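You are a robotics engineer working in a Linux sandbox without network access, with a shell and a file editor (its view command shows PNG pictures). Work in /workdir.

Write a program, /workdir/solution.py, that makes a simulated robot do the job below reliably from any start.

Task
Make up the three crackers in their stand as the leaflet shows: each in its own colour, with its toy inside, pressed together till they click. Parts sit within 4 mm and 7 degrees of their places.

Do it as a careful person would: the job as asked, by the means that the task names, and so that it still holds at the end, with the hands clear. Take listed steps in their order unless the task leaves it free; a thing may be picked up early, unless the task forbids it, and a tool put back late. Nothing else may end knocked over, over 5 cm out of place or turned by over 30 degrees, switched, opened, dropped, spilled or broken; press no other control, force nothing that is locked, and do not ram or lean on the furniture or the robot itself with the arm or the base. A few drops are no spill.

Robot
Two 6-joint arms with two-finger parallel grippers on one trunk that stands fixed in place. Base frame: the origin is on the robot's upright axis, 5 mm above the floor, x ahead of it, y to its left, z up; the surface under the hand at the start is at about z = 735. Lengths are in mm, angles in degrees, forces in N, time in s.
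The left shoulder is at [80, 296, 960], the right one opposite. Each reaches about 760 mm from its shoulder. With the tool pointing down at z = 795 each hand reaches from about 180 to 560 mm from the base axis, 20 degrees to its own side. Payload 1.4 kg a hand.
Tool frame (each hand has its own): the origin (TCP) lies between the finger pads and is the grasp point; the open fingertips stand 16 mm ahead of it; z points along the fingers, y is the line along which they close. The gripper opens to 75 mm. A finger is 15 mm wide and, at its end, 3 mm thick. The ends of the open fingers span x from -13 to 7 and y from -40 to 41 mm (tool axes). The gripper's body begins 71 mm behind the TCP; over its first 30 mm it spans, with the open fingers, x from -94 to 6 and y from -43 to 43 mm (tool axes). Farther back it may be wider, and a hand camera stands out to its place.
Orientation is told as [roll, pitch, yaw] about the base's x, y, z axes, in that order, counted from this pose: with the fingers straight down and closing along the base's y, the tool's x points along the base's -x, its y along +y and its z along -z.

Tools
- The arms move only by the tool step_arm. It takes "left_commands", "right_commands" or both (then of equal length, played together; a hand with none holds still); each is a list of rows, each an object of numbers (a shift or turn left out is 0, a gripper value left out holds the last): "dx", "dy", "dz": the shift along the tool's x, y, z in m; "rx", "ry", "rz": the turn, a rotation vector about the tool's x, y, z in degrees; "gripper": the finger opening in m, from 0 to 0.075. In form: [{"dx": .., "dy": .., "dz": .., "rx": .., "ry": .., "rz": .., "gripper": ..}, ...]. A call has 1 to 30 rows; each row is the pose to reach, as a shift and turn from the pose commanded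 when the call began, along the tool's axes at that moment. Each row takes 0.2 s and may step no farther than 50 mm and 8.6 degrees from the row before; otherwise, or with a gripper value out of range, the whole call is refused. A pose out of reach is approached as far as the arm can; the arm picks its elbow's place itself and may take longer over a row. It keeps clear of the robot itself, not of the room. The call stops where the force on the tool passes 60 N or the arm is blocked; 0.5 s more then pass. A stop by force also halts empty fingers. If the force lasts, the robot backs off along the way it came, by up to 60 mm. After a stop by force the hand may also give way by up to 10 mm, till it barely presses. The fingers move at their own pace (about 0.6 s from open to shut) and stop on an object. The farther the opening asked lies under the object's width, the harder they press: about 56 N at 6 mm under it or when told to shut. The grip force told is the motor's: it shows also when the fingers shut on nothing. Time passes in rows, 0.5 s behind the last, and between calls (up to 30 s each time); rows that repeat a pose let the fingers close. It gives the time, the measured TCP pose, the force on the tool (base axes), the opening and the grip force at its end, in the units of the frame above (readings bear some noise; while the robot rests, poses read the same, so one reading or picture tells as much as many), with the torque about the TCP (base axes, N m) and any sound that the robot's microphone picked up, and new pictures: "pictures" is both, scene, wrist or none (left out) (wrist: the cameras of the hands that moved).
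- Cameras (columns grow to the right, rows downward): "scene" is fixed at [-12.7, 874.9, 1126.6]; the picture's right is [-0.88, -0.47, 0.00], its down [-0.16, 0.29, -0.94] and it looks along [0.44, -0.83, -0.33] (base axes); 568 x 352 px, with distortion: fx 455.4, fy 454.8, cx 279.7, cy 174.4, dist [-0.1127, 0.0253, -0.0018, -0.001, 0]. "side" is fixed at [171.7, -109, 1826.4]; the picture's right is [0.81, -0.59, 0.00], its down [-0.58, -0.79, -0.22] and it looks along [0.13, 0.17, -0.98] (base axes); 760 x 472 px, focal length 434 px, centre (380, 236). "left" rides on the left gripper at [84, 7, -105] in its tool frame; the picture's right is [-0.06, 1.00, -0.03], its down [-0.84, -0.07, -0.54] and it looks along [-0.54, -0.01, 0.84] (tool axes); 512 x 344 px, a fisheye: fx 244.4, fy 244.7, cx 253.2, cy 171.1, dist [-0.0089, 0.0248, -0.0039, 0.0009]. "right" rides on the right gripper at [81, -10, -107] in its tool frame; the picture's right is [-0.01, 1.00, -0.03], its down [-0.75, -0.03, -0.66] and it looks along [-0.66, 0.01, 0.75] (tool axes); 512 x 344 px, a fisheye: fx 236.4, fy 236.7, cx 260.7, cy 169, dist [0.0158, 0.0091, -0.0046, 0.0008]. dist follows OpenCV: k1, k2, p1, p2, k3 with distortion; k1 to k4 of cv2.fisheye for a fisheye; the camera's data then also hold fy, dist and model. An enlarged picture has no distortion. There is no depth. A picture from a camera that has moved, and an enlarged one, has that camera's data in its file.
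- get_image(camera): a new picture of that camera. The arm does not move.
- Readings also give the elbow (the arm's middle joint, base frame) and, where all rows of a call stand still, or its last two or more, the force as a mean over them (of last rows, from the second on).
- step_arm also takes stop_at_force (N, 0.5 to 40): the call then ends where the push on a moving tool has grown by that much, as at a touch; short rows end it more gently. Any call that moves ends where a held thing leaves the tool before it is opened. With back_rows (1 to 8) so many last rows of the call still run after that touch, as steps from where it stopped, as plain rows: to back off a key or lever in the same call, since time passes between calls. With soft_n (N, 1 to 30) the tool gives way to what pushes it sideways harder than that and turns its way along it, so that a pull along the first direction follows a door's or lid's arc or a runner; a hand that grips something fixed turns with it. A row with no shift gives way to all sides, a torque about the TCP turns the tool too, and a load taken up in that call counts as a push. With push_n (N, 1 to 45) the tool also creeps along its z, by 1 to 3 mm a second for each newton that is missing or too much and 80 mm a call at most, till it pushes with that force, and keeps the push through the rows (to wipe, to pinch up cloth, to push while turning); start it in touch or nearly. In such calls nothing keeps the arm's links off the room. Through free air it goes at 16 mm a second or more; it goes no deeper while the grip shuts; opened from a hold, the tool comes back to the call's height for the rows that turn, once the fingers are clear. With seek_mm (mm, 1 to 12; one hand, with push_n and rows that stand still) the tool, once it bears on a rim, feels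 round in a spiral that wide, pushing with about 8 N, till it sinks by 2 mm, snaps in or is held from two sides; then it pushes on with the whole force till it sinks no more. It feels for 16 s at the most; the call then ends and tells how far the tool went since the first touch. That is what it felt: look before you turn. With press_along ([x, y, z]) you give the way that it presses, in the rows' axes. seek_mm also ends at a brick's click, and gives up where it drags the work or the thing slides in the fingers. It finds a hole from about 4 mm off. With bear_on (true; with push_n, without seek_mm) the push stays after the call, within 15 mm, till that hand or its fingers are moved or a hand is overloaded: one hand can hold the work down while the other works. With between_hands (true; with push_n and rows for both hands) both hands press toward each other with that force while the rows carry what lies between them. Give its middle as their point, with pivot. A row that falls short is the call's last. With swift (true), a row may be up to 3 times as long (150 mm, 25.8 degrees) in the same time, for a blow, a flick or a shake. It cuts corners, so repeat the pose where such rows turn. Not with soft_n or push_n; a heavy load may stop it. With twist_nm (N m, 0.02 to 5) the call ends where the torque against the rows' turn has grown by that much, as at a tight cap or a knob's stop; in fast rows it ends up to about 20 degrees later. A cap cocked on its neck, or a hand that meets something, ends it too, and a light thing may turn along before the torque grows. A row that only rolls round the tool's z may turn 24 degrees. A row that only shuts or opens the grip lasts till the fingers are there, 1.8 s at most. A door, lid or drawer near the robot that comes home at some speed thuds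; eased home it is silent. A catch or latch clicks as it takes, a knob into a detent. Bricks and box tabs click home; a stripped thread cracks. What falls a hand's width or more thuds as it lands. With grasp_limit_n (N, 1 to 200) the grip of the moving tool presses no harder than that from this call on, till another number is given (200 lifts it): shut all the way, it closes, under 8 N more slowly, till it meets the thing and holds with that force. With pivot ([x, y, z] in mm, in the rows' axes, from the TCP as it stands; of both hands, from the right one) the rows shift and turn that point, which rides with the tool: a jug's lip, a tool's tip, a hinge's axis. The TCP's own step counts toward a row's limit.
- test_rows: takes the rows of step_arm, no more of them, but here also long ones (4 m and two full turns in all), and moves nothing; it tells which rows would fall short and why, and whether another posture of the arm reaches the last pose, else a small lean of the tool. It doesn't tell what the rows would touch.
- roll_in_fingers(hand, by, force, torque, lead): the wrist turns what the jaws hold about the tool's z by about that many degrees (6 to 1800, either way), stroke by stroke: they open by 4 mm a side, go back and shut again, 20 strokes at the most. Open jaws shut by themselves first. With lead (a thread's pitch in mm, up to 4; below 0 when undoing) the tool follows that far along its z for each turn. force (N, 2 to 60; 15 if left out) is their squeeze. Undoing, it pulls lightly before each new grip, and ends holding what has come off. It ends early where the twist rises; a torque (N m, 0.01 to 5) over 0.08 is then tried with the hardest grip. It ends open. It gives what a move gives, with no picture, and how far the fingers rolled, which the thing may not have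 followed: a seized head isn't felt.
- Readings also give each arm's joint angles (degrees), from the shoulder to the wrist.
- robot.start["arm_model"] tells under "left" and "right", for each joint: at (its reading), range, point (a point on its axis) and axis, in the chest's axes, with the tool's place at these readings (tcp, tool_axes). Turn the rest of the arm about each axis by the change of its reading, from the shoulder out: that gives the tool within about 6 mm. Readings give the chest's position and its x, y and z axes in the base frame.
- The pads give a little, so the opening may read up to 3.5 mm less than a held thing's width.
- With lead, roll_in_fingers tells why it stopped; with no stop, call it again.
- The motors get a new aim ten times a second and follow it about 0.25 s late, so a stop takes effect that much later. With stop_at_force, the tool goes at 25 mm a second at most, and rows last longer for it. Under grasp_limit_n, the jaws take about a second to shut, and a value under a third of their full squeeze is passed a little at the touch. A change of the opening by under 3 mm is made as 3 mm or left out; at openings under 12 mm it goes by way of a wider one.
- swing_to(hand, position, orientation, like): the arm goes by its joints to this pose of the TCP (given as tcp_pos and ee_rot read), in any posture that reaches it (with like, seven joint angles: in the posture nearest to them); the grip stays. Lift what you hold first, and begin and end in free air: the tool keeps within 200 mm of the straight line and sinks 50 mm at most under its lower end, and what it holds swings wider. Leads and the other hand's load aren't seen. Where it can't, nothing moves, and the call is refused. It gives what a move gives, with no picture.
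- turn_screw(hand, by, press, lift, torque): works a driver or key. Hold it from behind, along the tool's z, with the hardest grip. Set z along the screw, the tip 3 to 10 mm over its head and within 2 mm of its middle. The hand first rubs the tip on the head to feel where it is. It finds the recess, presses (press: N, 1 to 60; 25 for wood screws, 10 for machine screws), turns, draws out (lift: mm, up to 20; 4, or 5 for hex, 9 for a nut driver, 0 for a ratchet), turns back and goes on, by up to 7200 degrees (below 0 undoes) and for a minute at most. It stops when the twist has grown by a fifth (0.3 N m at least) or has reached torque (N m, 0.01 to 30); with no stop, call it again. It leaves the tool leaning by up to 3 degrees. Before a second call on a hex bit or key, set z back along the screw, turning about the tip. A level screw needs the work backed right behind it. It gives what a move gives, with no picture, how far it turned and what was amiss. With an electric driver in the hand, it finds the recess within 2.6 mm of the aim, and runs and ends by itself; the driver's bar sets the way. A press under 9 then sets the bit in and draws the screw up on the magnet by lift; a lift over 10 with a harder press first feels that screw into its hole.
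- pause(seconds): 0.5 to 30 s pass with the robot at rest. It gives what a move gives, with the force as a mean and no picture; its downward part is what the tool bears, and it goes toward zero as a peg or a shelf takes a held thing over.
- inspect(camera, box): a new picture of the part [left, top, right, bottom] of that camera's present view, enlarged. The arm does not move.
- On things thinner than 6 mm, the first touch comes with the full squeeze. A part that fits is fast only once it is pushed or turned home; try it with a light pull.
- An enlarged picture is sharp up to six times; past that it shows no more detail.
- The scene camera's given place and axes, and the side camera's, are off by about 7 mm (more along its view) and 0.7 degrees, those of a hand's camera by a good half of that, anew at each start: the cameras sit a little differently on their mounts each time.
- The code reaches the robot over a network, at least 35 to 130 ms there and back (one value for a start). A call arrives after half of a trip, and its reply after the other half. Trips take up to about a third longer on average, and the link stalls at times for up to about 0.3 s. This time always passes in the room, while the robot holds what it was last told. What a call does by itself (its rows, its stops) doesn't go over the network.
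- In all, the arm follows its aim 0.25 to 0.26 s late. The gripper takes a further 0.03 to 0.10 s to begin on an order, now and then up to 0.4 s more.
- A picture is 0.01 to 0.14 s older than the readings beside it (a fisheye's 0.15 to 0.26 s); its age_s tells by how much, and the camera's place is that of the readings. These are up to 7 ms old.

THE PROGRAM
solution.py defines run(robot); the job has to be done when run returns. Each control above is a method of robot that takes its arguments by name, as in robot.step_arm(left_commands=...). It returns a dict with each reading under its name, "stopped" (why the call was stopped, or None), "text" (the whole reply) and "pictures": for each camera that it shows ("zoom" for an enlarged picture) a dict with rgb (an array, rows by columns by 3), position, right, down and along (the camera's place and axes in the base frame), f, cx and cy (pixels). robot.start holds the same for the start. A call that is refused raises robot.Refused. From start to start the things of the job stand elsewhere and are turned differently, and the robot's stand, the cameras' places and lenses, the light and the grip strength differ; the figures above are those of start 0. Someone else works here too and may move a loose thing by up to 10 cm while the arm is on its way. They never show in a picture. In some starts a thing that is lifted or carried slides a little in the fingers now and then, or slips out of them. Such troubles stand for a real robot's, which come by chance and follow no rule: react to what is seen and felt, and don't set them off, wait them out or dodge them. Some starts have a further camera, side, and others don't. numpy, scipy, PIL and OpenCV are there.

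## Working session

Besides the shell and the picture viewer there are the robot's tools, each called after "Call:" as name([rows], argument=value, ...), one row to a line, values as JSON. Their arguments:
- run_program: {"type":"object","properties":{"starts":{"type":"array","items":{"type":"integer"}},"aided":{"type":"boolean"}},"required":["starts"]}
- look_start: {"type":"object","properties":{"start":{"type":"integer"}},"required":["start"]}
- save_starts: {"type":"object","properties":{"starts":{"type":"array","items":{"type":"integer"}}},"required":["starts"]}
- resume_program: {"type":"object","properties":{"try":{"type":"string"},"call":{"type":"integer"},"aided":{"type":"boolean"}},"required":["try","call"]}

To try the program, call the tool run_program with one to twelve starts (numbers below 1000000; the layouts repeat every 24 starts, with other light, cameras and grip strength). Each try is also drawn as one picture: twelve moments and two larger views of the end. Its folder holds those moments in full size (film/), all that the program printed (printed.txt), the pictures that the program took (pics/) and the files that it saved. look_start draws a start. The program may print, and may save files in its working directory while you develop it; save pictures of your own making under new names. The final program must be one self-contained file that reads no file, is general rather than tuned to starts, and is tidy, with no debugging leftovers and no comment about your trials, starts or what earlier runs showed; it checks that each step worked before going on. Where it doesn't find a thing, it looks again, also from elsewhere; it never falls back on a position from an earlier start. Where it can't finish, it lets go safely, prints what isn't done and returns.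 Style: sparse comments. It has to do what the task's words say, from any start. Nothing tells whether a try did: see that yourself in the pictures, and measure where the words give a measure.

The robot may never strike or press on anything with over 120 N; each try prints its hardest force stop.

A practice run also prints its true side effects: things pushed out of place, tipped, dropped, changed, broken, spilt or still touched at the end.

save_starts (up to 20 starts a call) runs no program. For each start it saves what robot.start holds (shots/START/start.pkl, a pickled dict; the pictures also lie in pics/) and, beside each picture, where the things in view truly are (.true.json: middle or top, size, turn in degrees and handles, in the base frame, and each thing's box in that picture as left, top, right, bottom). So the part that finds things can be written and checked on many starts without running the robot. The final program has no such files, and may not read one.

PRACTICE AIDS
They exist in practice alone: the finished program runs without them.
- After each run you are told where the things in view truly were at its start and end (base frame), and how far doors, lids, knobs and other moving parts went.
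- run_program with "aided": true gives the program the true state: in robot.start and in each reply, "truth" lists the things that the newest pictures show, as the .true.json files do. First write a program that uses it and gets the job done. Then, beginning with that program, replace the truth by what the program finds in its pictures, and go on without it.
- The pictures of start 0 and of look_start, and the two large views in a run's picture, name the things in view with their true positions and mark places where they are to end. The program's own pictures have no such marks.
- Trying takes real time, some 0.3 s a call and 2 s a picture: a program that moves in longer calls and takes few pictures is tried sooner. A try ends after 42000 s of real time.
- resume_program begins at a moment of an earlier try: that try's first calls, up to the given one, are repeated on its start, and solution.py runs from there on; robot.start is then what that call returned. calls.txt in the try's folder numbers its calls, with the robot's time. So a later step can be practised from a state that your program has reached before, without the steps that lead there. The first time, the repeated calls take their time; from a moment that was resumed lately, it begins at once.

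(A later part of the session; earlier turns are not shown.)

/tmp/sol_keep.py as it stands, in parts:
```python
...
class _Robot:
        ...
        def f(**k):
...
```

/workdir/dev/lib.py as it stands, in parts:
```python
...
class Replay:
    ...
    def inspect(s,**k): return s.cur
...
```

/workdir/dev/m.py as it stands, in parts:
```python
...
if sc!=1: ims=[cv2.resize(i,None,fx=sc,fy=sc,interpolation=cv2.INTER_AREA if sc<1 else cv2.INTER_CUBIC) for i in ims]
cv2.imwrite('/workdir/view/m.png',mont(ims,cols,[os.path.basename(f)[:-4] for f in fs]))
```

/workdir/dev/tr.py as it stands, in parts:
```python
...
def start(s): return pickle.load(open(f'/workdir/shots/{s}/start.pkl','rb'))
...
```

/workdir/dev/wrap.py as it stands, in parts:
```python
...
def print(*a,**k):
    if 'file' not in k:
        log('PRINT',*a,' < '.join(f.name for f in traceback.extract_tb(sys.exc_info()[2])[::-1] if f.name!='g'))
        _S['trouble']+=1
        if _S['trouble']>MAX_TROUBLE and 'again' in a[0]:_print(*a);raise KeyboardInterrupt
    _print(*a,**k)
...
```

Call:
run_program(starts=[210,211,212,213,214,215,216,217,218,219,220,221])

```text
start 210: the program ran to its end; ended at 2043 s after 1303 calls; force stops 0; side effects: cracker red tube on the floor; picture: runs/027_start210/film.png
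truly, at the start (base frame, mm): cracker stand middle [565.0, -52.0, 752.0], turned -92.0 degrees; red cracker foot middle [515.0, 146.0, 776.0], turned -46.0 degrees; wooden die middle [491.0, -291.0, 752.0], turned 133.0 degrees; green cracker foot middle [649.0, -16.0, 776.0], turned 150.0 degrees; little brass bell middle [549.0, -300.0, 756.0], turned -150.0 degrees; blue cracker foot middle [427.0, -129.0, 776.0], turned -118.0 degrees; toy toadstool middle [491.0, -431.0, 747.0], turned 27.0 degrees; red cracker tube middle [374.0, 171.0, 764.0], turned -43.0 degrees; red cracker crown middle [416.0, -334.0, 765.0], turned -150.0 degrees; green cracker tube middle [564.0, 215.0, 764.0], turned -109.0 degrees; green cracker crown middle [560.0, -213.0, 765.0], turned 88.0 degrees; blue cracker tube middle [423.0, -57.0, 764.0], turned 42.0 degrees; blue cracker crown middle [562.0, -419.0, 761.0], turned -74.0 degrees; cracker board middle [518.0, -52.0, 737.0], turned -89.0 degrees
truly, at the end (base frame, mm): cracker stand middle [568.0, -54.0, 752.0], turned -93.0 degrees; red cracker foot middle [579.0, 39.0, 784.0], turned -89.0 degrees; wooden die middle [579.0, 38.0, 830.0], turned -94.0 degrees; green cracker foot middle [575.0, -54.0, 784.0], turned 157.0 degrees; little brass bell middle [575.0, -54.0, 834.0], turned -163.0 degrees; blue cracker foot middle [570.0, -147.0, 784.0], turned -141.0 degrees; toy toadstool middle [570.0, -148.0, 833.0], turned 104.0 degrees; red cracker tube middle [308.0, 84.0, 16.0], turned -152.0 degrees; red cracker crown middle [416.0, -334.0, 765.0], turned -150.0 degrees; green cracker tube middle [575.0, -54.0, 854.0], turned -81.0 degrees; green cracker crown middle [560.0, -218.0, 765.0], turned -90.0 degrees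; blue cracker tube middle [570.0, -147.0, 854.0], turned 136.0 degrees; blue cracker crown middle [562.0, -419.0, 761.0], turned -74.0 degrees
Looking again: the red foot is not where it was.
Looking again: the left arm was stopped: stopped in row 7 (left hand): the held thing left the tool; the commanded pose is now the measured one.
Looking again: a tube is nowhere to be seen.
Looking again: a tube is nowhere to be seen.
Looking again: a tube is nowhere to be seen.
Looking again: a tube is nowhere to be seen.
Looking again: a tube is nowhere to be seen.
Giving up: a tube is nowhere to be seen.
Not done: the red tube is not in place; the red crown is not in place; the green crown is not in place; the blue crown is not in place.

start 211: the program ran to its end; ended at 2368 s after 1471 calls; force stops 0; side effects: none; picture: runs/027_start211/film.png
truly, at the start (base frame, mm): cracker stand middle [437.0, -70.0, 769.0], turned -103.0 degrees; red cracker foot middle [407.0, 177.0, 793.0], turned 159.0 degrees; wooden die middle [298.0, -266.0, 769.0], turned -56.0 degrees; green cracker foot middle [467.0, 98.0, 793.0], turned -77.0 degrees; little brass bell middle [432.0, -263.0, 773.0], turned 176.0 degrees; blue cracker foot middle [283.0, 56.0, 793.0], turned 89.0 degrees; toy toadstool middle [294.0, -393.0, 772.0], turned 141.0 degrees; red cracker tube middle [536.0, 253.0, 781.0], turned 72.0 degrees; red cracker crown middle [377.0, -235.0, 782.0], turned -72.0 degrees; green cracker tube middle [289.0, 312.0, 781.0], turned -23.0 degrees; green cracker crown middle [219.0, -259.0, 782.0], turned 5.0 degrees; blue cracker tube middle [264.0, -52.0, 781.0], turned -67.0 degrees; blue cracker crown middle [323.0, -328.0, 782.0], turned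 -178.0 degrees; cracker board middle [363.0, -31.0, 754.0], turned -101.0 degrees; cracker leaflet middle [675.0, -131.0, 882.0], turned -96.0 degrees
truly, at the end (base frame, mm): cracker stand middle [437.0, -70.0, 769.0], turned -103.0 degrees; red cracker foot middle [465.0, 17.0, 801.0], turned 125.0 degrees; wooden die middle [466.0, 17.0, 846.0], turned -103.0 degrees; green cracker foot middle [444.0, -71.0, 801.0], turned -89.0 degrees; little brass bell middle [446.0, -71.0, 850.0], turned 102.0 degrees; blue cracker foot middle [422.0, -159.0, 801.0], turned -124.0 degrees; toy toadstool middle [423.0, -159.0, 849.0], turned 118.0 degrees; red cracker tube middle [465.0, 17.0, 869.0], turned -15.0 degrees; red cracker crown middle [465.0, 17.0, 937.0], turned 152.0 degrees; green cracker tube middle [444.0, -71.0, 869.0], turned 37.0 degrees; green cracker crown middle [185.0, -289.0, 781.0], turned -161.0 degrees; blue cracker tube middle [422.0, -159.0, 869.0], turned 17.0 degrees; blue cracker crown middle [422.0, -159.0, 937.0], turned 174.0 degrees; brass candle cup middle [392.0, -580.0, 774.0], turned -100.0 degrees; brass candle cup middle [378.0, -662.0, 774.0], turned -100.0 degrees; brass candle cup middle [460.0, -592.0, 774.0], turned -100.0 degrees
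Looking again: the left arm cannot reach there.
Looking again: the left arm cannot reach there.
Looking again: the right arm was stopped: stopped in row 7 (right hand): the held thing left the tool; the commanded pose is now the measured one.
Looking again: neither hand can take the green crown.
Looking again: neither hand can take the green crown.
Looking again: neither hand can take the green crown.
Looking again: neither hand can take the green crown.
Looking again: neither hand can take the green crown.
Giving up: neither hand can take the green crown.
Not done: the green crown is not in place.

start 212: the program ran to its end; ended at 1365 s after 980 calls; force stops 0; side effects: none; picture: runs/027_start212/film.png
truly, at the start (base frame, mm): cracker stand middle [484.0, -53.0, 753.0], turned -104.0 degrees; red cracker foot middle [592.0, 285.0, 774.0], turned -99.0 degrees; wooden die middle [527.0, -268.0, 754.0], turned 75.0 degrees; green cracker foot middle [350.0, -31.0, 774.0], turned 108.0 degrees; little brass bell middle [311.0, -272.0, 757.0], turned -35.0 degrees; blue cracker foot middle [411.0, 285.0, 774.0], turned 7.0 degrees; toy toadstool middle [419.0, -311.0, 756.0], turned 8.0 degrees; red cracker tube middle [383.0, 36.0, 764.0], turned 89.0 degrees; red cracker crown middle [338.0, 157.0, 765.0], turned -172.0 degrees; green cracker tube middle [349.0, -409.0, 764.0], turned 178.0 degrees; green cracker crown middle [471.0, -453.0, 756.0], turned -106.0 degrees; blue cracker tube middle [335.0, 267.0, 764.0], turned 28.0 degrees; blue cracker crown middle [428.0, -225.0, 765.0], turned 178.0 degrees; cracker board middle [443.0, -63.0, 740.0], turned -93.0 degrees
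truly, at the end (base frame, mm): cracker stand middle [484.0, -53.0, 753.0], turned -104.0 degrees; red cracker foot middle [509.0, 25.0, 782.0], turned -135.0 degrees; wooden die middle [512.0, 24.0, 822.0], turned -102.0 degrees; green cracker foot middle [490.0, -54.0, 782.0], turned 33.0 degrees; little brass bell middle [490.0, -53.0, 825.0], turned 150.0 degrees; blue cracker foot middle [470.0, -133.0, 782.0], turned 13.0 degrees; toy toadstool middle [471.0, -132.0, 825.0], turned -155.0 degrees; red cracker tube middle [509.0, 25.0, 843.0], turned 113.0 degrees; red cracker crown middle [509.0, 25.0, 904.0], turned 116.0 degrees; green cracker tube middle [490.0, -54.0, 843.0], turned 135.0 degrees; green cracker crown middle [490.0, -54.0, 904.0], turned 130.0 degrees; blue cracker tube middle [470.0, -133.0, 843.0], turned 57.0 degrees; blue cracker crown middle [470.0, -133.0, 904.0], turned 127.0 degrees
All three crackers are made up.

start 213: the program ran to its end; ended at 1603 s after 1090 calls; force stops 0; side effects: none; picture: runs/027_start213/film.png
truly, at the start (base frame, mm): cracker stand middle [326.0, -97.0, 763.0], turned 90.0 degrees; red cracker foot middle [481.0, -18.0, 785.0], turned 10.0 degrees; wooden die middle [302.0, -251.0, 764.0], turned -39.0 degrees; green cracker foot middle [449.0, 184.0, 785.0], turned -169.0 degrees; little brass bell middle [226.0, -224.0, 767.0], turned -32.0 degrees; blue cracker foot middle [446.0, -101.0, 785.0], turned -170.0 degrees; toy toadstool middle [281.0, -314.0, 766.0], turned -128.0 degrees; red cracker tube middle [254.0, 277.0, 775.0], turned 136.0 degrees; red cracker crown middle [230.0, -390.0, 775.0], turned 74.0 degrees; green cracker tube middle [326.0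, 176.0, 775.0], turned 138.0 degrees; green cracker crown middle [362.0, -361.0, 775.0], turned -91.0 degrees; blue cracker tube middle [473.0, 258.0, 775.0], turned 98.0 degrees; blue cracker crown middle [413.0, -506.0, 766.0], turned -83.0 degrees; cracker board middle [334.0, -87.0, 749.0], turned -95.0 degrees; cracker leaflet middle [640.0, -188.0, 878.0], turned -94.0 degrees; brass candle cup middle [393.0, -570.0, 769.0], turned -62.0 degrees
truly, at the end (base frame, mm): cracker stand middle [326.0, -97.0, 763.0], turned 90.0 degrees; red cracker foot middle [320.0, -182.0, 793.0], turned -70.0 degrees; wooden die middle [320.0, -183.0, 835.0], turned 90.0 degrees; green cracker foot middle [320.0, -97.0, 793.0], turned -179.0 degrees; little brass bell middle [320.0, -98.0, 838.0], turned -33.0 degrees; blue cracker foot middle [320.0, -13.0, 793.0], turned 129.0 degrees; toy toadstool middle [320.0, -12.0, 838.0], turned -118.0 degrees; red cracker tube middle [320.0, -182.0, 856.0], turned -11.0 degrees; red cracker crown middle [320.0, -182.0, 919.0], turned -131.0 degrees; green cracker tube middle [320.0, -97.0, 856.0], turned 33.0 degrees; green cracker crown middle [320.0, -97.0, 919.0], turned -147.0 degrees; blue cracker tube middle [320.0, -13.0, 856.0], turned 21.0 degrees; blue cracker crown middle [320.0, -13.0, 919.0], turned 149.0 degrees; brass candle cup middle [393.0, -570.0, 769.0], turned -62.0 degrees; brass candle cup middle [385.0, -680.0, 769.0], turned -73.0 degrees; brass candle cup middle [507.0, -585.0, 769.0], turned -88.0 degrees
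Looking again: the bell is not where it was.
All three crackers are made up.

start 214: the program ran to its end; ended at 1602 s after 1104 calls; force stops 0; side effects: none; picture: runs/027_start214/film.png
truly, at the start (base frame, mm): cracker stand middle [409.0, -26.0, 751.0], turned -77.0 degrees; red cracker foot middle [271.0, 7.0, 774.0], turned 94.0 degrees; wooden die middle [401.0, -198.0, 752.0], turned -36.0 degrees; green cracker foot middle [508.0, -96.0, 774.0], turned -26.0 degrees; little brass bell middle [449.0, -220.0, 755.0], turned -79.0 degrees; blue cracker foot middle [370.0, 319.0, 774.0], turned -92.0 degrees; toy toadstool middle [360.0, -274.0, 755.0], turned -167.0 degrees; red cracker tube middle [326.0, 209.0, 763.0], turned -28.0 degrees; red cracker crown middle [287.0, -315.0, 764.0], turned -102.0 degrees; green cracker tube middle [492.0, 142.0, 763.0], turned -127.0 degrees; green cracker crown middle [403.0, -341.0, 764.0], turned -67.0 degrees; blue cracker tube middle [229.0, 324.0, 763.0], turned -163.0 degrees; blue cracker crown middle [452.0, -403.0, 764.0], turned -138.0 degrees; cracker board middle [371.0, -41.0, 737.0], turned -89.0 degrees
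truly, at the end (base frame, mm): cracker stand middle [409.0, -26.0, 751.0], turned -77.0 degrees; red cracker foot middle [395.0, 60.0, 782.0], turned 106.0 degrees; wooden die middle [394.0, 61.0, 825.0], turned -77.0 degrees; green cracker foot middle [414.0, -24.0, 782.0], turned 27.0 degrees; little brass bell middle [414.0, -23.0, 829.0], turned -11.0 degrees; blue cracker foot middle [435.0, -109.0, 782.0], turned -77.0 degrees; toy toadstool middle [437.0, -107.0, 828.0], turned 126.0 degrees; red cracker tube middle [395.0, 60.0, 847.0], turned 35.0 degrees; red cracker crown middle [395.0, 60.0, 913.0], turned -108.0 degrees; green cracker tube middle [414.0, -24.0, 847.0], turned 113.0 degrees; green cracker crown middle [414.0, -24.0, 913.0], turned 143.0 degrees; blue cracker tube middle [435.0, -109.0, 847.0], turned 21.0 degrees; blue cracker crown middle [435.0, -109.0, 913.0], turned 89.0 degrees; brass candle cup middle [521.0, -554.0, 757.0], turned -89.0 degrees
Looking again: the right arm was stopped: stopped in row 7 (right hand): the held thing left the tool; the commanded pose is now the measured one.
Looking again: the right arm was stopped: stopped in row 13 (right hand): the held thing left the tool; the commanded pose is now the measured one.
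All three crackers are made up.

start 215: the program ran to its end; ended at 1475 s after 1019 calls; force stops 0; side effects: none; picture: runs/027_start215/film.png
truly, at the start (base frame, mm): cracker stand middle [450.0, -50.0, 764.0], turned 94.0 degrees; red cracker foot middle [367.0, 198.0, 786.0], turned -76.0 degrees; wooden die middle [333.0, -242.0, 764.0], turned -58.0 degrees; green cracker foot middle [279.0, 51.0, 786.0], turned 140.0 degrees; little brass bell middle [396.0, -232.0, 768.0], turned -136.0 degrees; blue cracker foot middle [450.0, 178.0, 786.0], turned 108.0 degrees; toy toadstool middle [555.0, -368.0, 757.0], turned 137.0 degrees; red cracker tube middle [508.0, 499.0, 767.0], turned 104.0 degrees; red cracker crown middle [465.0, -259.0, 776.0], turned 156.0 degrees; green cracker tube middle [312.0, 379.0, 775.0], turned -53.0 degrees; green cracker crown middle [235.0, -481.0, 767.0], turned 75.0 degrees; blue cracker tube middle [438.0, 333.0, 775.0], turned 113.0 degrees; blue cracker crown middle [266.0, -185.0, 776.0], turned -30.0 degrees; cracker board middle [386.0, 14.0, 750.0], turned -95.0 degrees; cracker leaflet middle [689.0, -49.0, 878.0], turned -91.0 degrees
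truly, at the end (base frame, mm): cracker stand middle [451.0, -49.0, 764.0], turned 94.0 degrees; red cracker foot middle [451.0, -134.0, 794.0], turned -92.0 degrees; wooden die middle [451.0, -133.0, 835.0], turned 94.0 degrees; green cracker foot middle [445.0, -49.0, 794.0], turned -146.0 degrees; little brass bell middle [444.0, -49.0, 839.0], turned -52.0 degrees; blue cracker foot middle [439.0, 34.0, 794.0], turned 103.0 degrees; toy toadstool middle [439.0, 34.0, 838.0], turned -35.0 degrees; red cracker tube middle [451.0, -134.0, 857.0], turned 99.0 degrees; red cracker crown middle [451.0, -134.0, 919.0], turned 113.0 degrees; green cracker tube middle [445.0, -49.0, 857.0], turned 124.0 degrees; green cracker crown middle [445.0, -49.0, 919.0], turned -126.0 degrees; blue cracker tube middle [439.0, 34.0, 857.0], turned 94.0 degrees; blue cracker crown middle [439.0, 34.0, 919.0], turned -137.0 degrees; brass candle cup middle [477.0, -515.0, 769.0], turned -90.0 degrees; brass candle cup middle [473.0, -603.0, 769.0], turned -92.0 degrees
All three crackers are made up.

start 216: the program ran to its end; ended at 2005 s after 1423 calls; force stops 0; side effects: none; picture: runs/027_start216/film.png
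truly, at the start (base frame, mm): cracker stand middle [549.0, 174.0, 755.0], turned -116.0 degrees; red cracker foot middle [411.0, 362.0, 780.0], turned -139.0 degrees; wooden die middle [402.0, -299.0, 747.0], turned 138.0 degrees; green cracker foot middle [352.0, 46.0, 780.0], turned 146.0 degrees; little brass bell middle [583.0, -154.0, 759.0], turned -86.0 degrees; blue cracker foot middle [441.0, 459.0, 776.0], turned 127.0 degrees; toy toadstool middle [366.0, -109.0, 759.0], turned 127.0 degrees; red cracker tube middle [366.0, 249.0, 768.0], turned -4.0 degrees; red cracker crown middle [577.0, -219.0, 768.0], turned 143.0 degrees; green cracker tube middle [349.0, 456.0, 766.0], turned 168.0 degrees; green cracker crown middle [459.0, -124.0, 768.0], turned -8.0 degrees; blue cracker tube middle [324.0, 345.0, 767.0], turned -120.0 degrees; blue cracker crown middle [347.0, -54.0, 768.0], turned 177.0 degrees; cracker board middle [463.0, 86.0, 740.0], turned -90.0 degrees; brass candle cup middle [581.0, -436.0, 761.0], turned -93.0 degrees; brass candle cup middle [579.0, -525.0, 761.0], turned -93.0 degrees
truly, at the end (base frame, mm): cracker stand middle [549.0, 174.0, 755.0], turned -116.0 degrees; red cracker foot middle [597.0, 256.0, 788.0], turned 83.0 degrees; wooden die middle [599.0, 256.0, 835.0], turned -116.0 degrees; green cracker foot middle [555.0, 171.0, 788.0], turned -120.0 degrees; little brass bell middle [558.0, 169.0, 839.0], turned -80.0 degrees; blue cracker foot middle [513.0, 87.0, 788.0], turned 40.0 degrees; toy toadstool middle [513.0, 87.0, 838.0], turned 74.0 degrees; red cracker tube middle [597.0, 256.0, 859.0], turned 91.0 degrees; red cracker crown middle [597.0, 256.0, 929.0], turned 42.0 degrees; green cracker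 tube middle [555.0, 171.0, 859.0], turned 41.0 degrees; green cracker crown middle [555.0, 171.0, 929.0], turned -154.0 degrees; blue cracker tube middle [513.0, 87.0, 859.0], turned 117.0 degrees; blue cracker crown middle [513.0, 87.0, 929.0], turned 91.0 degrees
Looking again: the left arm was stopped: stopped in row 7 (left hand): the held thing left the tool; the commanded pose is now the measured one.
Looking again: the right arm was stopped: stopped in row 7 (right hand): the held thing left the tool; the commanded pose is now the measured one.
Looking again: the blue crown is not where it was.
All three crackers are made up.

start 217: the program ran to its end; ended at 1685 s after 1176 calls; force stops 0; side effects: none; picture: runs/027_start217/film.png
truly, at the start (base frame, mm): cracker stand middle [474.0, 64.0, 761.0], turned -118.0 degrees; red cracker foot middle [592.0, 62.0, 783.0], turned -142.0 degrees; wooden die middle [474.0, -276.0, 762.0], turned 38.0 degrees; green cracker foot middle [369.0, 146.0, 783.0], turned 99.0 degrees; little brass bell middle [501.0, -159.0, 765.0], turned -3.0 degrees; blue cracker foot middle [553.0, 300.0, 783.0], turned -69.0 degrees; toy toadstool middle [370.0, -292.0, 765.0], turned -136.0 degrees; red cracker tube middle [484.0, 332.0, 773.0], turned -174.0 degrees; red cracker crown middle [540.0, -177.0, 773.0], turned -48.0 degrees; green cracker tube middle [588.0, 379.0, 773.0], turned 133.0 degrees; green cracker crown middle [398.0, -241.0, 773.0], turned 68.0 degrees; blue cracker tube middle [518.0, 421.0, 764.0], turned -102.0 degrees; blue cracker crown middle [557.0, -249.0, 773.0], turned 159.0 degrees; cracker board middle [465.0, 38.0, 747.0], turned -96.0 degrees
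truly, at the end (base frame, mm): cracker stand middle [474.0, 64.0, 761.0], turned -118.0 degrees; red cracker foot middle [519.0, 135.0, 791.0], turned -150.0 degrees; wooden die middle [522.0, 136.0, 832.0], turned -119.0 degrees; green cracker foot middle [480.0, 62.0, 791.0], turned 141.0 degrees; little brass bell middle [480.0, 61.0, 835.0], turned 67.0 degrees; blue cracker foot middle [440.0, -12.0, 791.0], turned -108.0 degrees; toy toadstool middle [440.0, -12.0, 835.0], turned 85.0 degrees; red cracker tube middle [519.0, 135.0, 853.0], turned 100.0 degrees; red cracker crown middle [519.0, 135.0, 915.0], turned -18.0 degrees; green cracker tube middle [480.0, 62.0, 853.0], turned 63.0 degrees; green cracker crown middle [480.0, 62.0, 915.0], turned 161.0 degrees; blue cracker tube middle [440.0, -12.0, 853.0], turned 122.0 degrees; blue cracker crown middle [440.0, -12.0, 915.0], turned 8.0 degrees; beeswax candle middle [498.0, -474.0, 759.0], turned -80.0 degrees; brass candle cup middle [492.0, -550.0, 760.0], turned -94.0 degrees
All three crackers are made up.

start 218: the program ran to its end; ended at 1393 s after 973 calls; force stops 0; side effects: none; picture: runs/027_start218/film.png
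truly, at the start (base frame, mm): cracker stand middle [409.0, -60.0, 761.0], turned 172.0 degrees; red cracker foot middle [392.0, 178.0, 783.0], turned 166.0 degrees; wooden die middle [370.0, -149.0, 761.0], turned -8.0 degrees; green cracker foot middle [468.0, 366.0, 783.0], turned 113.0 degrees; little brass bell middle [469.0, -344.0, 765.0], turned 102.0 degrees; blue cracker foot middle [508.0, 122.0, 783.0], turned -118.0 degrees; toy toadstool middle [329.0, -209.0, 764.0], turned 36.0 degrees; red cracker tube middle [273.0, 242.0, 772.0], turned 94.0 degrees; red cracker crown middle [352.0, -375.0, 769.0], turned -89.0 degrees; green cracker tube middle [335.0, 20.0, 772.0], turned 72.0 degrees; green cracker crown middle [435.0, -210.0, 773.0], turned 6.0 degrees; blue cracker tube middle [255.0, 159.0, 772.0], turned -6.0 degrees; blue cracker crown middle [513.0, -268.0, 773.0], turned -2.0 degrees; cracker board middle [395.0, 4.0, 747.0], turned -85.0 degrees; brass candle cup middle [462.0, -476.0, 761.0], turned -37.0 degrees; cracker leaflet middle [711.0, 15.0, 875.0], turned -84.0 degrees
truly, at the end (base frame, mm): cracker stand middle [409.0, -60.0, 761.0], turned 172.0 degrees; red cracker foot middle [493.0, -77.0, 791.0], turned 89.0 degrees; wooden die middle [493.0, -78.0, 833.0], turned 172.0 degrees; green cracker foot middle [409.0, -66.0, 791.0], turned 22.0 degrees; little brass bell middle [408.0, -63.0, 836.0], turned 143.0 degrees; blue cracker foot middle [324.0, -53.0, 791.0], turned 140.0 degrees; toy toadstool middle [324.0, -50.0, 836.0], turned 38.0 degrees; red cracker tube middle [493.0, -77.0, 855.0], turned 20.0 degrees; red cracker crown middle [493.0, -77.0, 918.0], turned -137.0 degrees; green cracker tube middle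 [409.0, -66.0, 855.0], turned 25.0 degrees; green cracker crown middle [409.0, -66.0, 918.0], turned -127.0 degrees; blue cracker tube middle [324.0, -53.0, 855.0], turned 1.0 degrees; blue cracker crown middle [324.0, -53.0, 918.0], turned -117.0 degrees; brass candle cup middle [462.0, -476.0, 761.0], turned -37.0 degrees
All three crackers are made up.

start 219: the program ran to its end; ended at 1578 s after 1022 calls; force stops 0; side effects: none; picture: runs/027_start219/film.png
truly, at the start (base frame, mm): cracker stand middle [364.0, -49.0, 753.0], turned -168.0 degrees; red cracker foot middle [389.0, 323.0, 778.0], turned -178.0 degrees; wooden die middle [212.0, -346.0, 754.0], turned -130.0 degrees; green cracker foot middle [240.0, 255.0, 778.0], turned -180.0 degrees; little brass bell middle [442.0, -214.0, 758.0], turned -4.0 degrees; blue cracker foot middle [482.0, 87.0, 778.0], turned -60.0 degrees; toy toadstool middle [345.0, -341.0, 757.0], turned -106.0 degrees; red cracker tube middle [278.0, 76.0, 766.0], turned 132.0 degrees; red cracker crown middle [352.0, -211.0, 767.0], turned 46.0 degrees; green cracker tube middle [509.0, 290.0, 766.0], turned 19.0 degrees; green cracker crown middle [432.0, -387.0, 763.0], turned -16.0 degrees; blue cracker tube middle [379.0, 213.0, 766.0], turned 153.0 degrees; blue cracker crown middle [443.0, -296.0, 767.0], turned 64.0 degrees; cracker board middle [349.0, -7.0, 738.0], turned -95.0 degrees; cracker leaflet middle [676.0, 1.0, 867.0], turned -95.0 degrees
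truly, at the end (base frame, mm): cracker stand middle [363.0, -49.0, 753.0], turned -168.0 degrees; red cracker foot middle [458.0, -36.0, 787.0], turned -176.0 degrees; wooden die middle [457.0, -40.0, 834.0], turned -168.0 degrees; green cracker foot middle [364.0, -56.0, 787.0], turned -7.0 degrees; little brass bell middle [365.0, -56.0, 837.0], turned -32.0 degrees; blue cracker foot middle [272.0, -75.0, 787.0], turned -168.0 degrees; toy toadstool middle [272.0, -75.0, 837.0], turned -20.0 degrees; red cracker tube middle [461.0, -51.0, 861.0], turned 24.0 degrees; red cracker crown middle [352.0, -211.0, 767.0], turned 46.0 degrees; green cracker tube middle [734.0, 321.0, 759.0], turned -172.0 degrees; green cracker crown middle [432.0, -387.0, 763.0], turned -17.0 degrees; blue cracker tube middle [379.0, 213.0, 767.0], turned 153.0 degrees; blue cracker crown middle [443.0, -296.0, 767.0], turned 64.0 degrees; beeswax candle middle [352.0, -591.0, 749.0], turned -111.0 degrees; brass candle cup middle [412.0, -549.0, 760.0], turned -57.0 degrees; brass candle cup middle [432.0, -607.0, 759.0], turned -121.0 degrees
Looking again: the red tube does not show over its place.
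Looking again: a toy is nowhere to be seen.
Looking again: neither hand can take the die.
Looking again: neither hand can take the die.
Looking again: neither hand can take the die.
Giving up: neither hand can take the die.
Not done: the die is not in place; the red tube is not in place; the green tube is not in place; the blue tube is not in place; the red crown is not in place; the green crown is not in place; the blue crown is not in place.

start 220: the program ran to its end; ended at 2225 s after 1374 calls; force stops 0; side effects: none; picture: runs/027_start220/film.png
truly, at the start (base frame, mm): cracker stand middle [397.0, -14.0, 758.0], turned 32.0 degrees; red cracker foot middle [553.0, 147.0, 782.0], turned -71.0 degrees; wooden die middle [474.0, -134.0, 759.0], turned 171.0 degrees; green cracker foot middle [279.0, 131.0, 774.0], turned -141.0 degrees; little brass bell middle [426.0, -149.0, 762.0], turned -87.0 degrees; blue cracker foot middle [309.0, 274.0, 782.0], turned 136.0 degrees; toy toadstool middle [586.0, -213.0, 762.0], turned -69.0 degrees; red cracker tube middle [613.0, 356.0, 763.0], turned 147.0 degrees; red cracker crown middle [454.0, -218.0, 771.0], turned -115.0 degrees; green cracker tube middle [521.0, 239.0, 771.0], turned 70.0 degrees; green cracker crown middle [497.0, -443.0, 763.0], turned 102.0 degrees; blue cracker tube middle [345.0, 332.0, 771.0], turned -99.0 degrees; blue cracker crown middle [559.0, -323.0, 763.0], turned -88.0 degrees; cracker board middle [451.0, 45.0, 743.0], turned -84.0 degrees; beeswax candle middle [622.0, -383.0, 757.0], turned -82.0 degrees; brass candle cup middle [669.0, -432.0, 763.0], turned -11.0 degrees
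truly, at the end (base frame, mm): cracker stand middle [397.0, -14.0, 758.0], turned 32.0 degrees; red cracker foot middle [316.0, -57.0, 791.0], turned -178.0 degrees; wooden die middle [316.0, -56.0, 836.0], turned 32.0 degrees; green cracker foot middle [394.0, -8.0, 791.0], turned -70.0 degrees; little brass bell middle [394.0, -9.0, 840.0], turned -95.0 degrees; blue cracker foot middle [472.0, 42.0, 791.0], turned 35.0 degrees; toy toadstool middle [472.0, 42.0, 840.0], turned -38.0 degrees; red cracker tube middle [316.0, -57.0, 860.0], turned 162.0 degrees; red cracker crown middle [316.0, -57.0, 929.0], turned -88.0 degrees; green cracker tube middle [394.0, -8.0, 860.0], turned 38.0 degrees; green cracker crown middle [521.0, -476.0, 762.0], turned 116.0 degrees; blue cracker tube middle [472.0, 42.0, 860.0], turned -14.0 degrees; blue cracker crown middle [656.0, -335.0, 762.0], turned 121.0 degrees
Looking again: a crown is nowhere to be seen.
Looking again: the right arm was stopped: stopped in row 18 (right hand): the held thing left the tool; the commanded pose is now the measured one.
Looking again: a crown is nowhere to be seen.
Looking again: a crown is nowhere to be seen.
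Looking again: a crown is nowhere to be seen.
Giving up: a crown is nowhere to be seen.
Not done: the green crown is not in place; the blue crown is not in place.

start 221: the program ran to its end; ended at 1358 s after 939 calls; force stops 0; side effects: none; picture: runs/027_start221/film.png
truly, at the start (base frame, mm): cracker stand middle [509.0, -69.0, 766.0], turned -87.0 degrees; red cracker foot middle [350.0, -106.0, 788.0], turned 9.0 degrees; wooden die middle [545.0, -312.0, 766.0], turned -154.0 degrees; green cracker foot middle [668.0, 275.0, 780.0], turned -81.0 degrees; little brass bell middle [325.0, -252.0, 770.0], turned 175.0 degrees; blue cracker foot middle [608.0, 25.0, 788.0], turned 68.0 degrees; toy toadstool middle [394.0, -279.0, 769.0], turned -125.0 degrees; red cracker tube middle [332.0, 30.0, 775.0], turned -102.0 degrees; red cracker crown middle [331.0, -422.0, 778.0], turned -86.0 degrees; green cracker tube middle [483.0, 96.0, 778.0], turned -111.0 degrees; green cracker crown middle [480.0, -289.0, 778.0], turned -170.0 degrees; blue cracker tube middle [493.0, 250.0, 778.0], turned 127.0 degrees; blue cracker crown middle [503.0, -425.0, 778.0], turned -24.0 degrees; brass candle cup middle [530.0, -579.0, 773.0], turned -112.0 degrees; brass candle cup middle [531.0, -658.0, 773.0], turned -93.0 degrees; brass candle cup middle [597.0, -581.0, 773.0], turned -107.0 degrees
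truly, at the end (base frame, mm): cracker stand middle [511.0, -68.0, 766.0], turned -86.0 degrees; red cracker foot middle [511.0, 19.0, 796.0], turned -38.0 degrees; wooden die middle [511.0, 18.0, 839.0], turned -87.0 degrees; green cracker foot middle [516.0, -67.0, 796.0], turned -88.0 degrees; little brass bell middle [517.0, -67.0, 842.0], turned 118.0 degrees; blue cracker foot middle [523.0, -153.0, 796.0], turned 91.0 degrees; toy toadstool middle [523.0, -152.0, 842.0], turned -133.0 degrees; red cracker tube middle [511.0, 19.0, 860.0], turned 103.0 degrees; red cracker crown middle [511.0, 19.0, 925.0], turned 154.0 degrees; green cracker tube middle [516.0, -67.0, 860.0], turned 142.0 degrees; green cracker crown middle [516.0, -67.0, 925.0], turned 155.0 degrees; blue cracker tube middle [523.0, -153.0, 860.0], turned 84.0 degrees; blue cracker crown middle [523.0, -153.0, 925.0], turned 146.0 degrees; brass candle cup middle [530.0, -579.0, 773.0], turned -112.0 degrees
All three crackers are made up.
```

```bash
cd /workdir; ls runs/027_start219 runs/027_start219/film; ls runs/027_start219/pics | head -5; head -c 900 runs/027_start219/calls.txt; grep -n "held thing\|heard" runs/027_start210/calls.txt | cut -c1-300 | head
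```

```text
runs/027_start219:
calls.txt
film
film.png
pics
printed.txt
solution.py

runs/027_start219/film:
00_0s.png
01_34s.png
02_110s.png
03_176s.png
04_252s.png
05_389s.png
06_535s.png
07_827s.png
08_972s.png
09_1138s.png
10_1407s.png
11_1578s.png
000_left.json
000_left.png
000_right.json
000_right.png
000_scene.json
1 0.8 s swing_to
2 1.5 s swing_to
3 5.3 s step_arm
4 6.1 s step_arm
5 6.1 s inspect
6 9.9 s step_arm
7 10.6 s step_arm
8 10.7 s inspect
9 13.9 s step_arm
10 14.6 s step_arm
11 14.7 s inspect
12 17.9 s step_arm
13 18.6 s step_arm
14 18.7 s inspect
15 23.1 s step_arm
16 23.9 s step_arm
17 24.0 s inspect
18 28.3 s step_arm
19 29.1 s step_arm
20 29.1 s inspect
21 30.9 s step_arm
22 31.7 s step_arm
23 31.7 s inspect
24 33.5 s step_arm
25 34.3 s step_arm
26 34.3 s inspect
27 38.5 s step_arm
28 39.2 s step_arm
29 39.3 s inspect
30 43.5 s step_arm
31 44.2 s step_arm
32 44.3 s inspect
33 46.9 s step_arm
34 47.7 s step_arm
35 47.8 s inspect
36 50.4 s step_arm
37 51.2 s step_arm
38 51.3 s inspect
39 53.0 s step_arm
40 53.8 s step_arm
41 53.8 s inspect
42 55.6 s step_arm
43 56.4 s step_arm
44 56.4 s inspect
45 59.0 s step_arm
46 59.8 s step_arm
47 59.8 s inspect
48 62.6 s step_arm
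49 63.4 s step_arm
```

View /workdir/runs/027_start219/film.png

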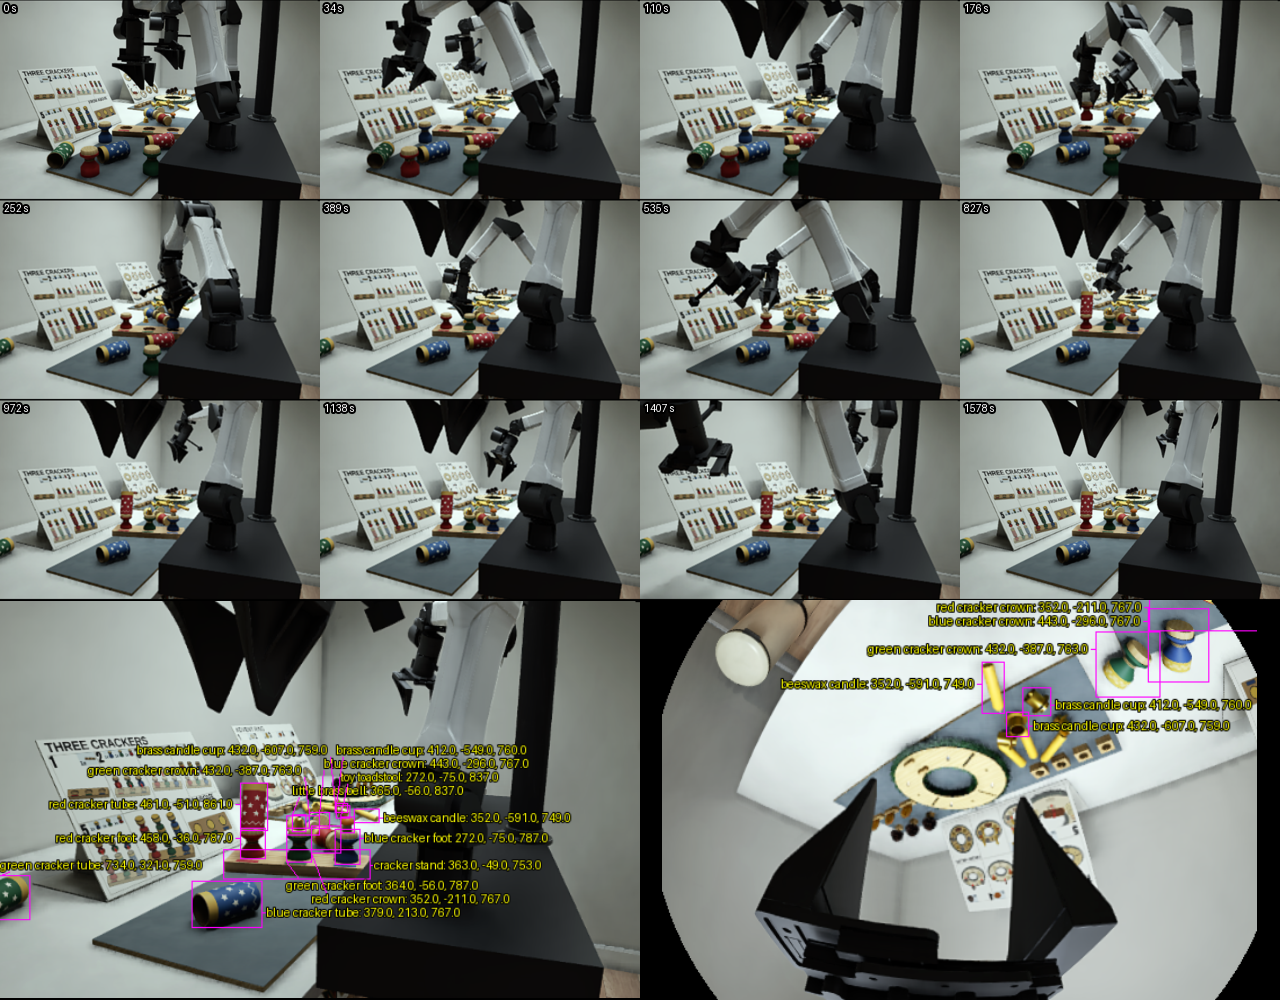

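View /workdir/runs/027_start220/film.png

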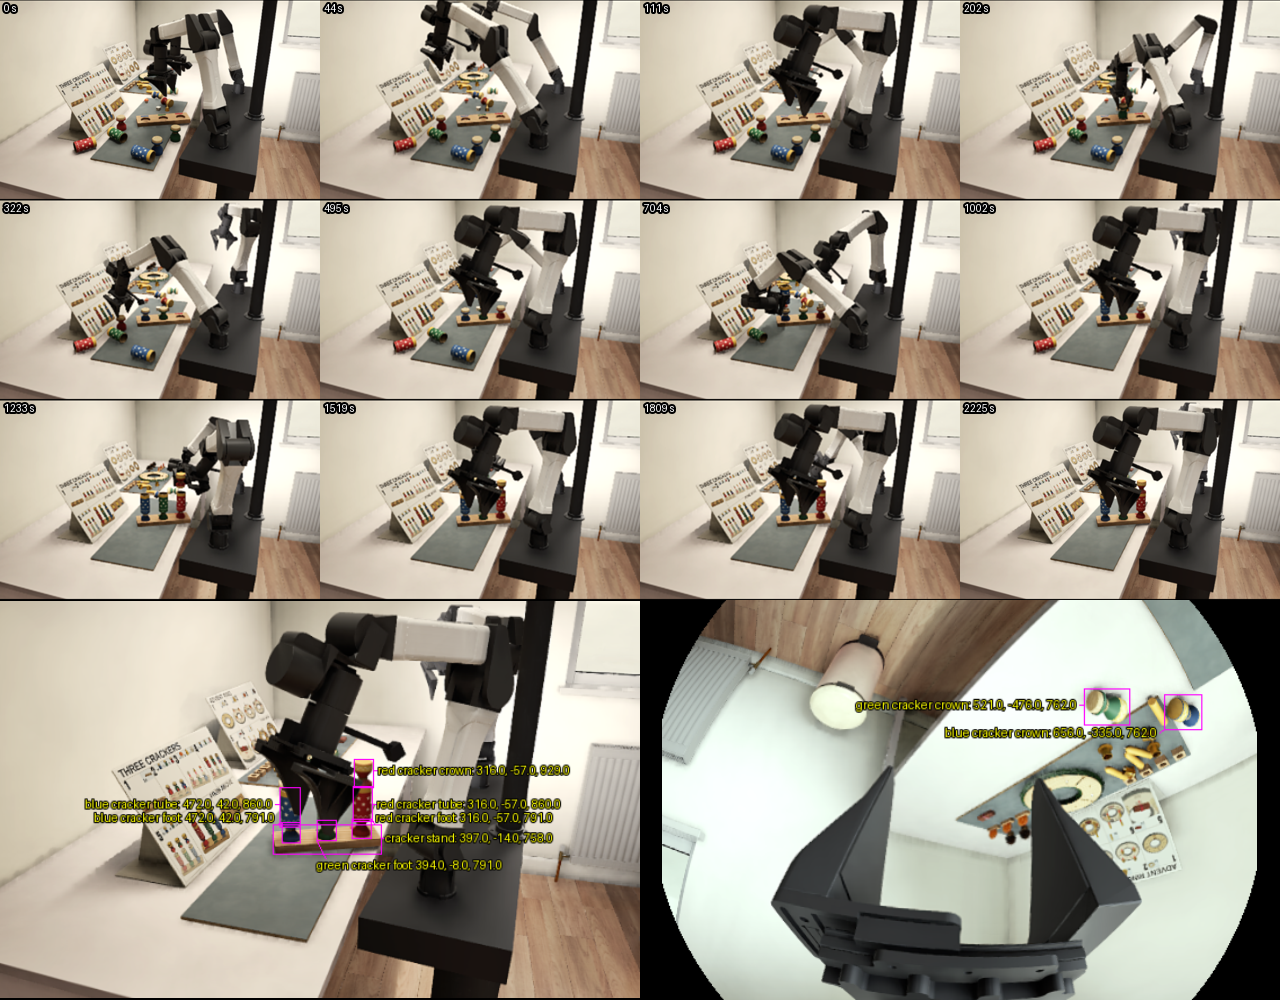

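```bash
cd /workdir/dev && cat > pc.py <<'EOF'
"""pc.py RUN T0 T1 [step]: the program's pictures between two robot times"""
import sys,glob,cv2,numpy as np
run,t0,t1=sys.argv[1],float(sys.argv[2]),float(sys.argv[3]);st=int(sys.argv[4]) if len(sys.argv)>4 else 1
C=[l.split() for l in open(f'/workdir/runs/{run}/calls.txt') if 'inspect' in l]
P=sorted(glob.glob(f'/workdir/runs/{run}/pics/*_zoom.png'),key=lambda f:int(f.split('/')[-1].split('_')[0]))
S=[(c,p) for c,p in zip(C,P) if t0<=float(c[1])<=t1][::st];print(len(C),len(P),len(S));ims=[]
n=210 if len(S)>15 else 256;cols=1280//n
for c,p in S:
    im=cv2.resize(cv2.imread(p),(n,n),interpolation=cv2.INTER_AREA);cv2.putText(im,f'{c[0]} {c[1]}',(2,14),0,.5,(0,255,255),2);ims.append(im)
while len(ims)%cols:ims.append(0*ims[0])
cv2.imwrite('/workdir/view/m.png',np.vstack([np.hstack(ims[i:i+cols]) for i in range(0,len(ims),cols)]))
EOF
python pc.py 027_start219 580 740; grep -v "step_arm$\|inspect$" ../runs/027_start219/calls.txt | head
```

```text
309 309 30
1 0.8 s swing_to
2 1.5 s swing_to
985 1511.5 s swing_to
```

View /workdir/view/m.png

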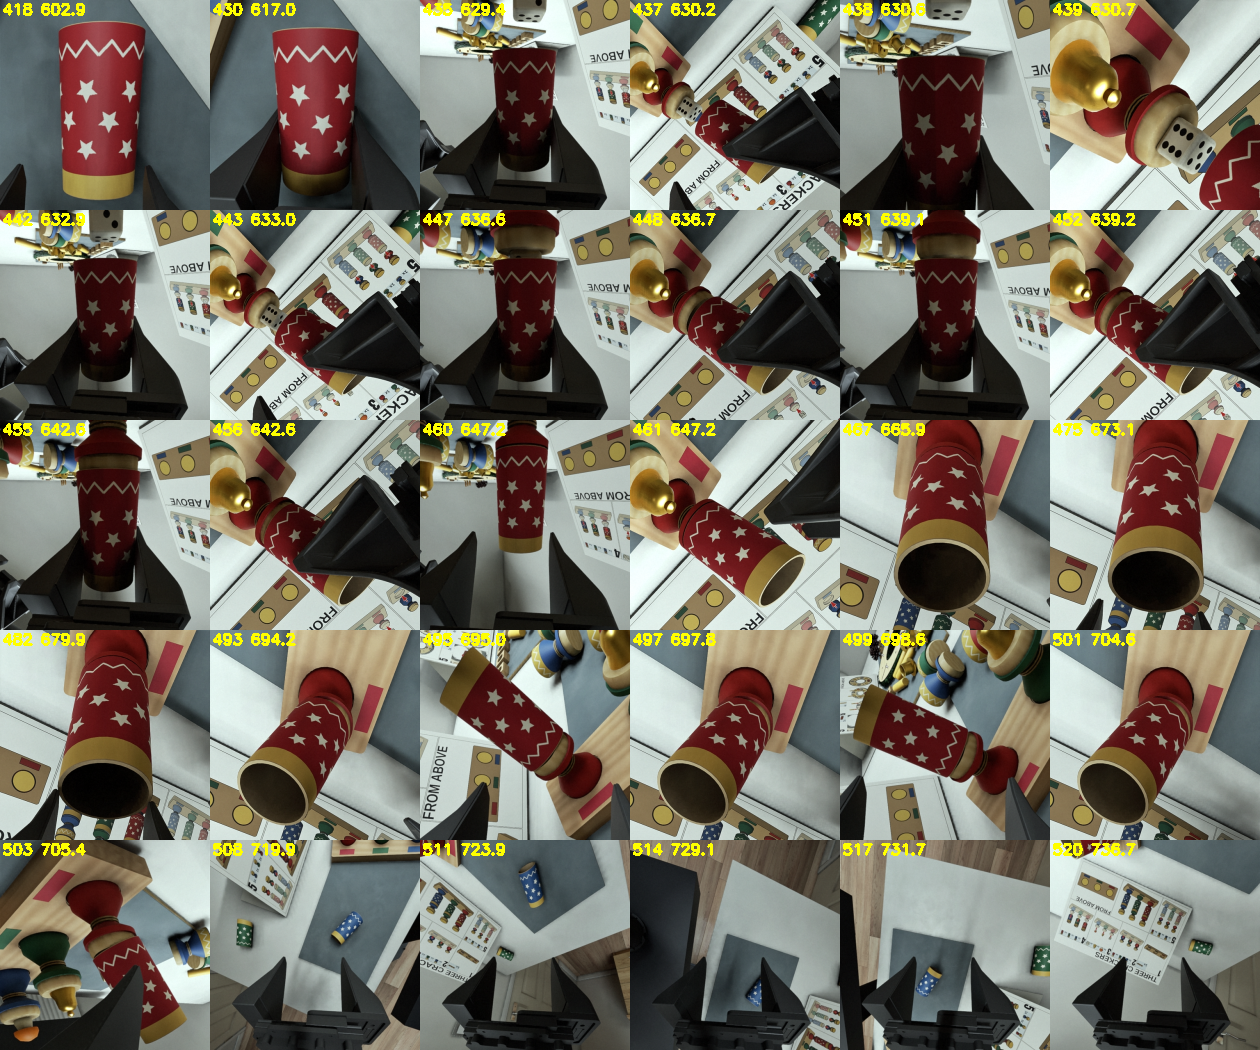

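```bash
cd /workdir/dev && sed -n 462,495p ../runs/027_start219/calls.txt | tr '\n' ';'; sed -i 's/^n=210 if len(S)>15 else 256/n=210 if len(S)>15 else 256 if len(S)>3 else 640 if len(S)<3 else 426/' pc.py; python pc.py 027_start219 670 685
```

```text
462 652.2 s step_arm;463 655.4 s step_arm;464 660.4 s step_arm;465 665.1 s step_arm;466 665.9 s step_arm;467 665.9 s inspect;468 667.4 s step_arm;469 668.4 s step_arm;470 669.3 s step_arm;471 670.3 s step_arm;472 671.4 s step_arm;473 672.3 s step_arm;474 673.1 s step_arm;475 673.1 s inspect;476 674.4 s step_arm;477 675.4 s step_arm;478 676.4 s step_arm;479 677.3 s step_arm;480 679.1 s step_arm;481 679.8 s step_arm;482 679.9 s inspect;483 681.0 s step_arm;484 681.9 s step_arm;485 683.4 s step_arm;486 684.4 s step_arm;487 685.3 s step_arm;488 686.3 s step_arm;489 687.2 s step_arm;490 691.4 s step_arm;491 693.4 s step_arm;492 694.1 s step_arm;493 694.2 s inspect;494 695.0 s step_arm;495 695.0 s inspect;309 309 2
```

View /workdir/view/m.png

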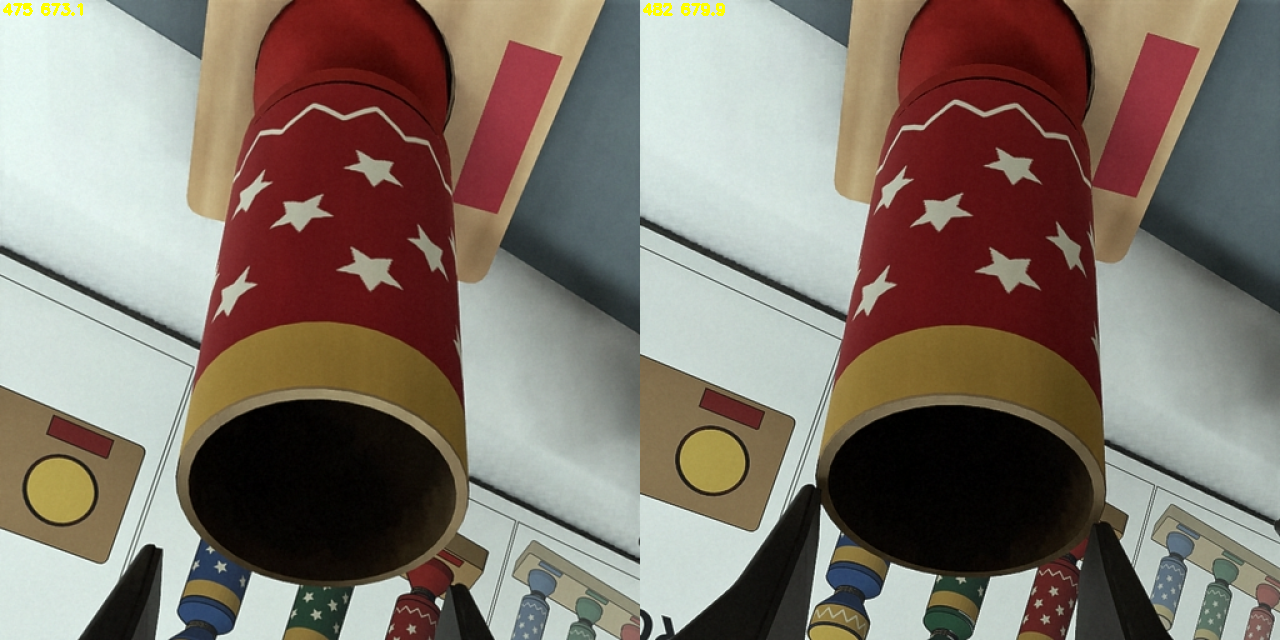

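```bash
cd /workdir && cat > dev/peek.py <<'EOF'
import cv2
def run(robot):
    print(robot.start['text'][:900])
    for h in ('left','right'):
        r=robot.inspect(camera=h,box=[170,40,350,220]);cv2.imwrite(f'peek_{h}.png',r['pictures']['zoom']['rgb'][:,:,::-1])
    for t in r.get('truth') or []:
        if 'red' in t['name']:print(t['name'],t['centre'],t['size'],t['tilt'])
EOF
cp dev/peek.py solution.py
```

```text
(no output)
```

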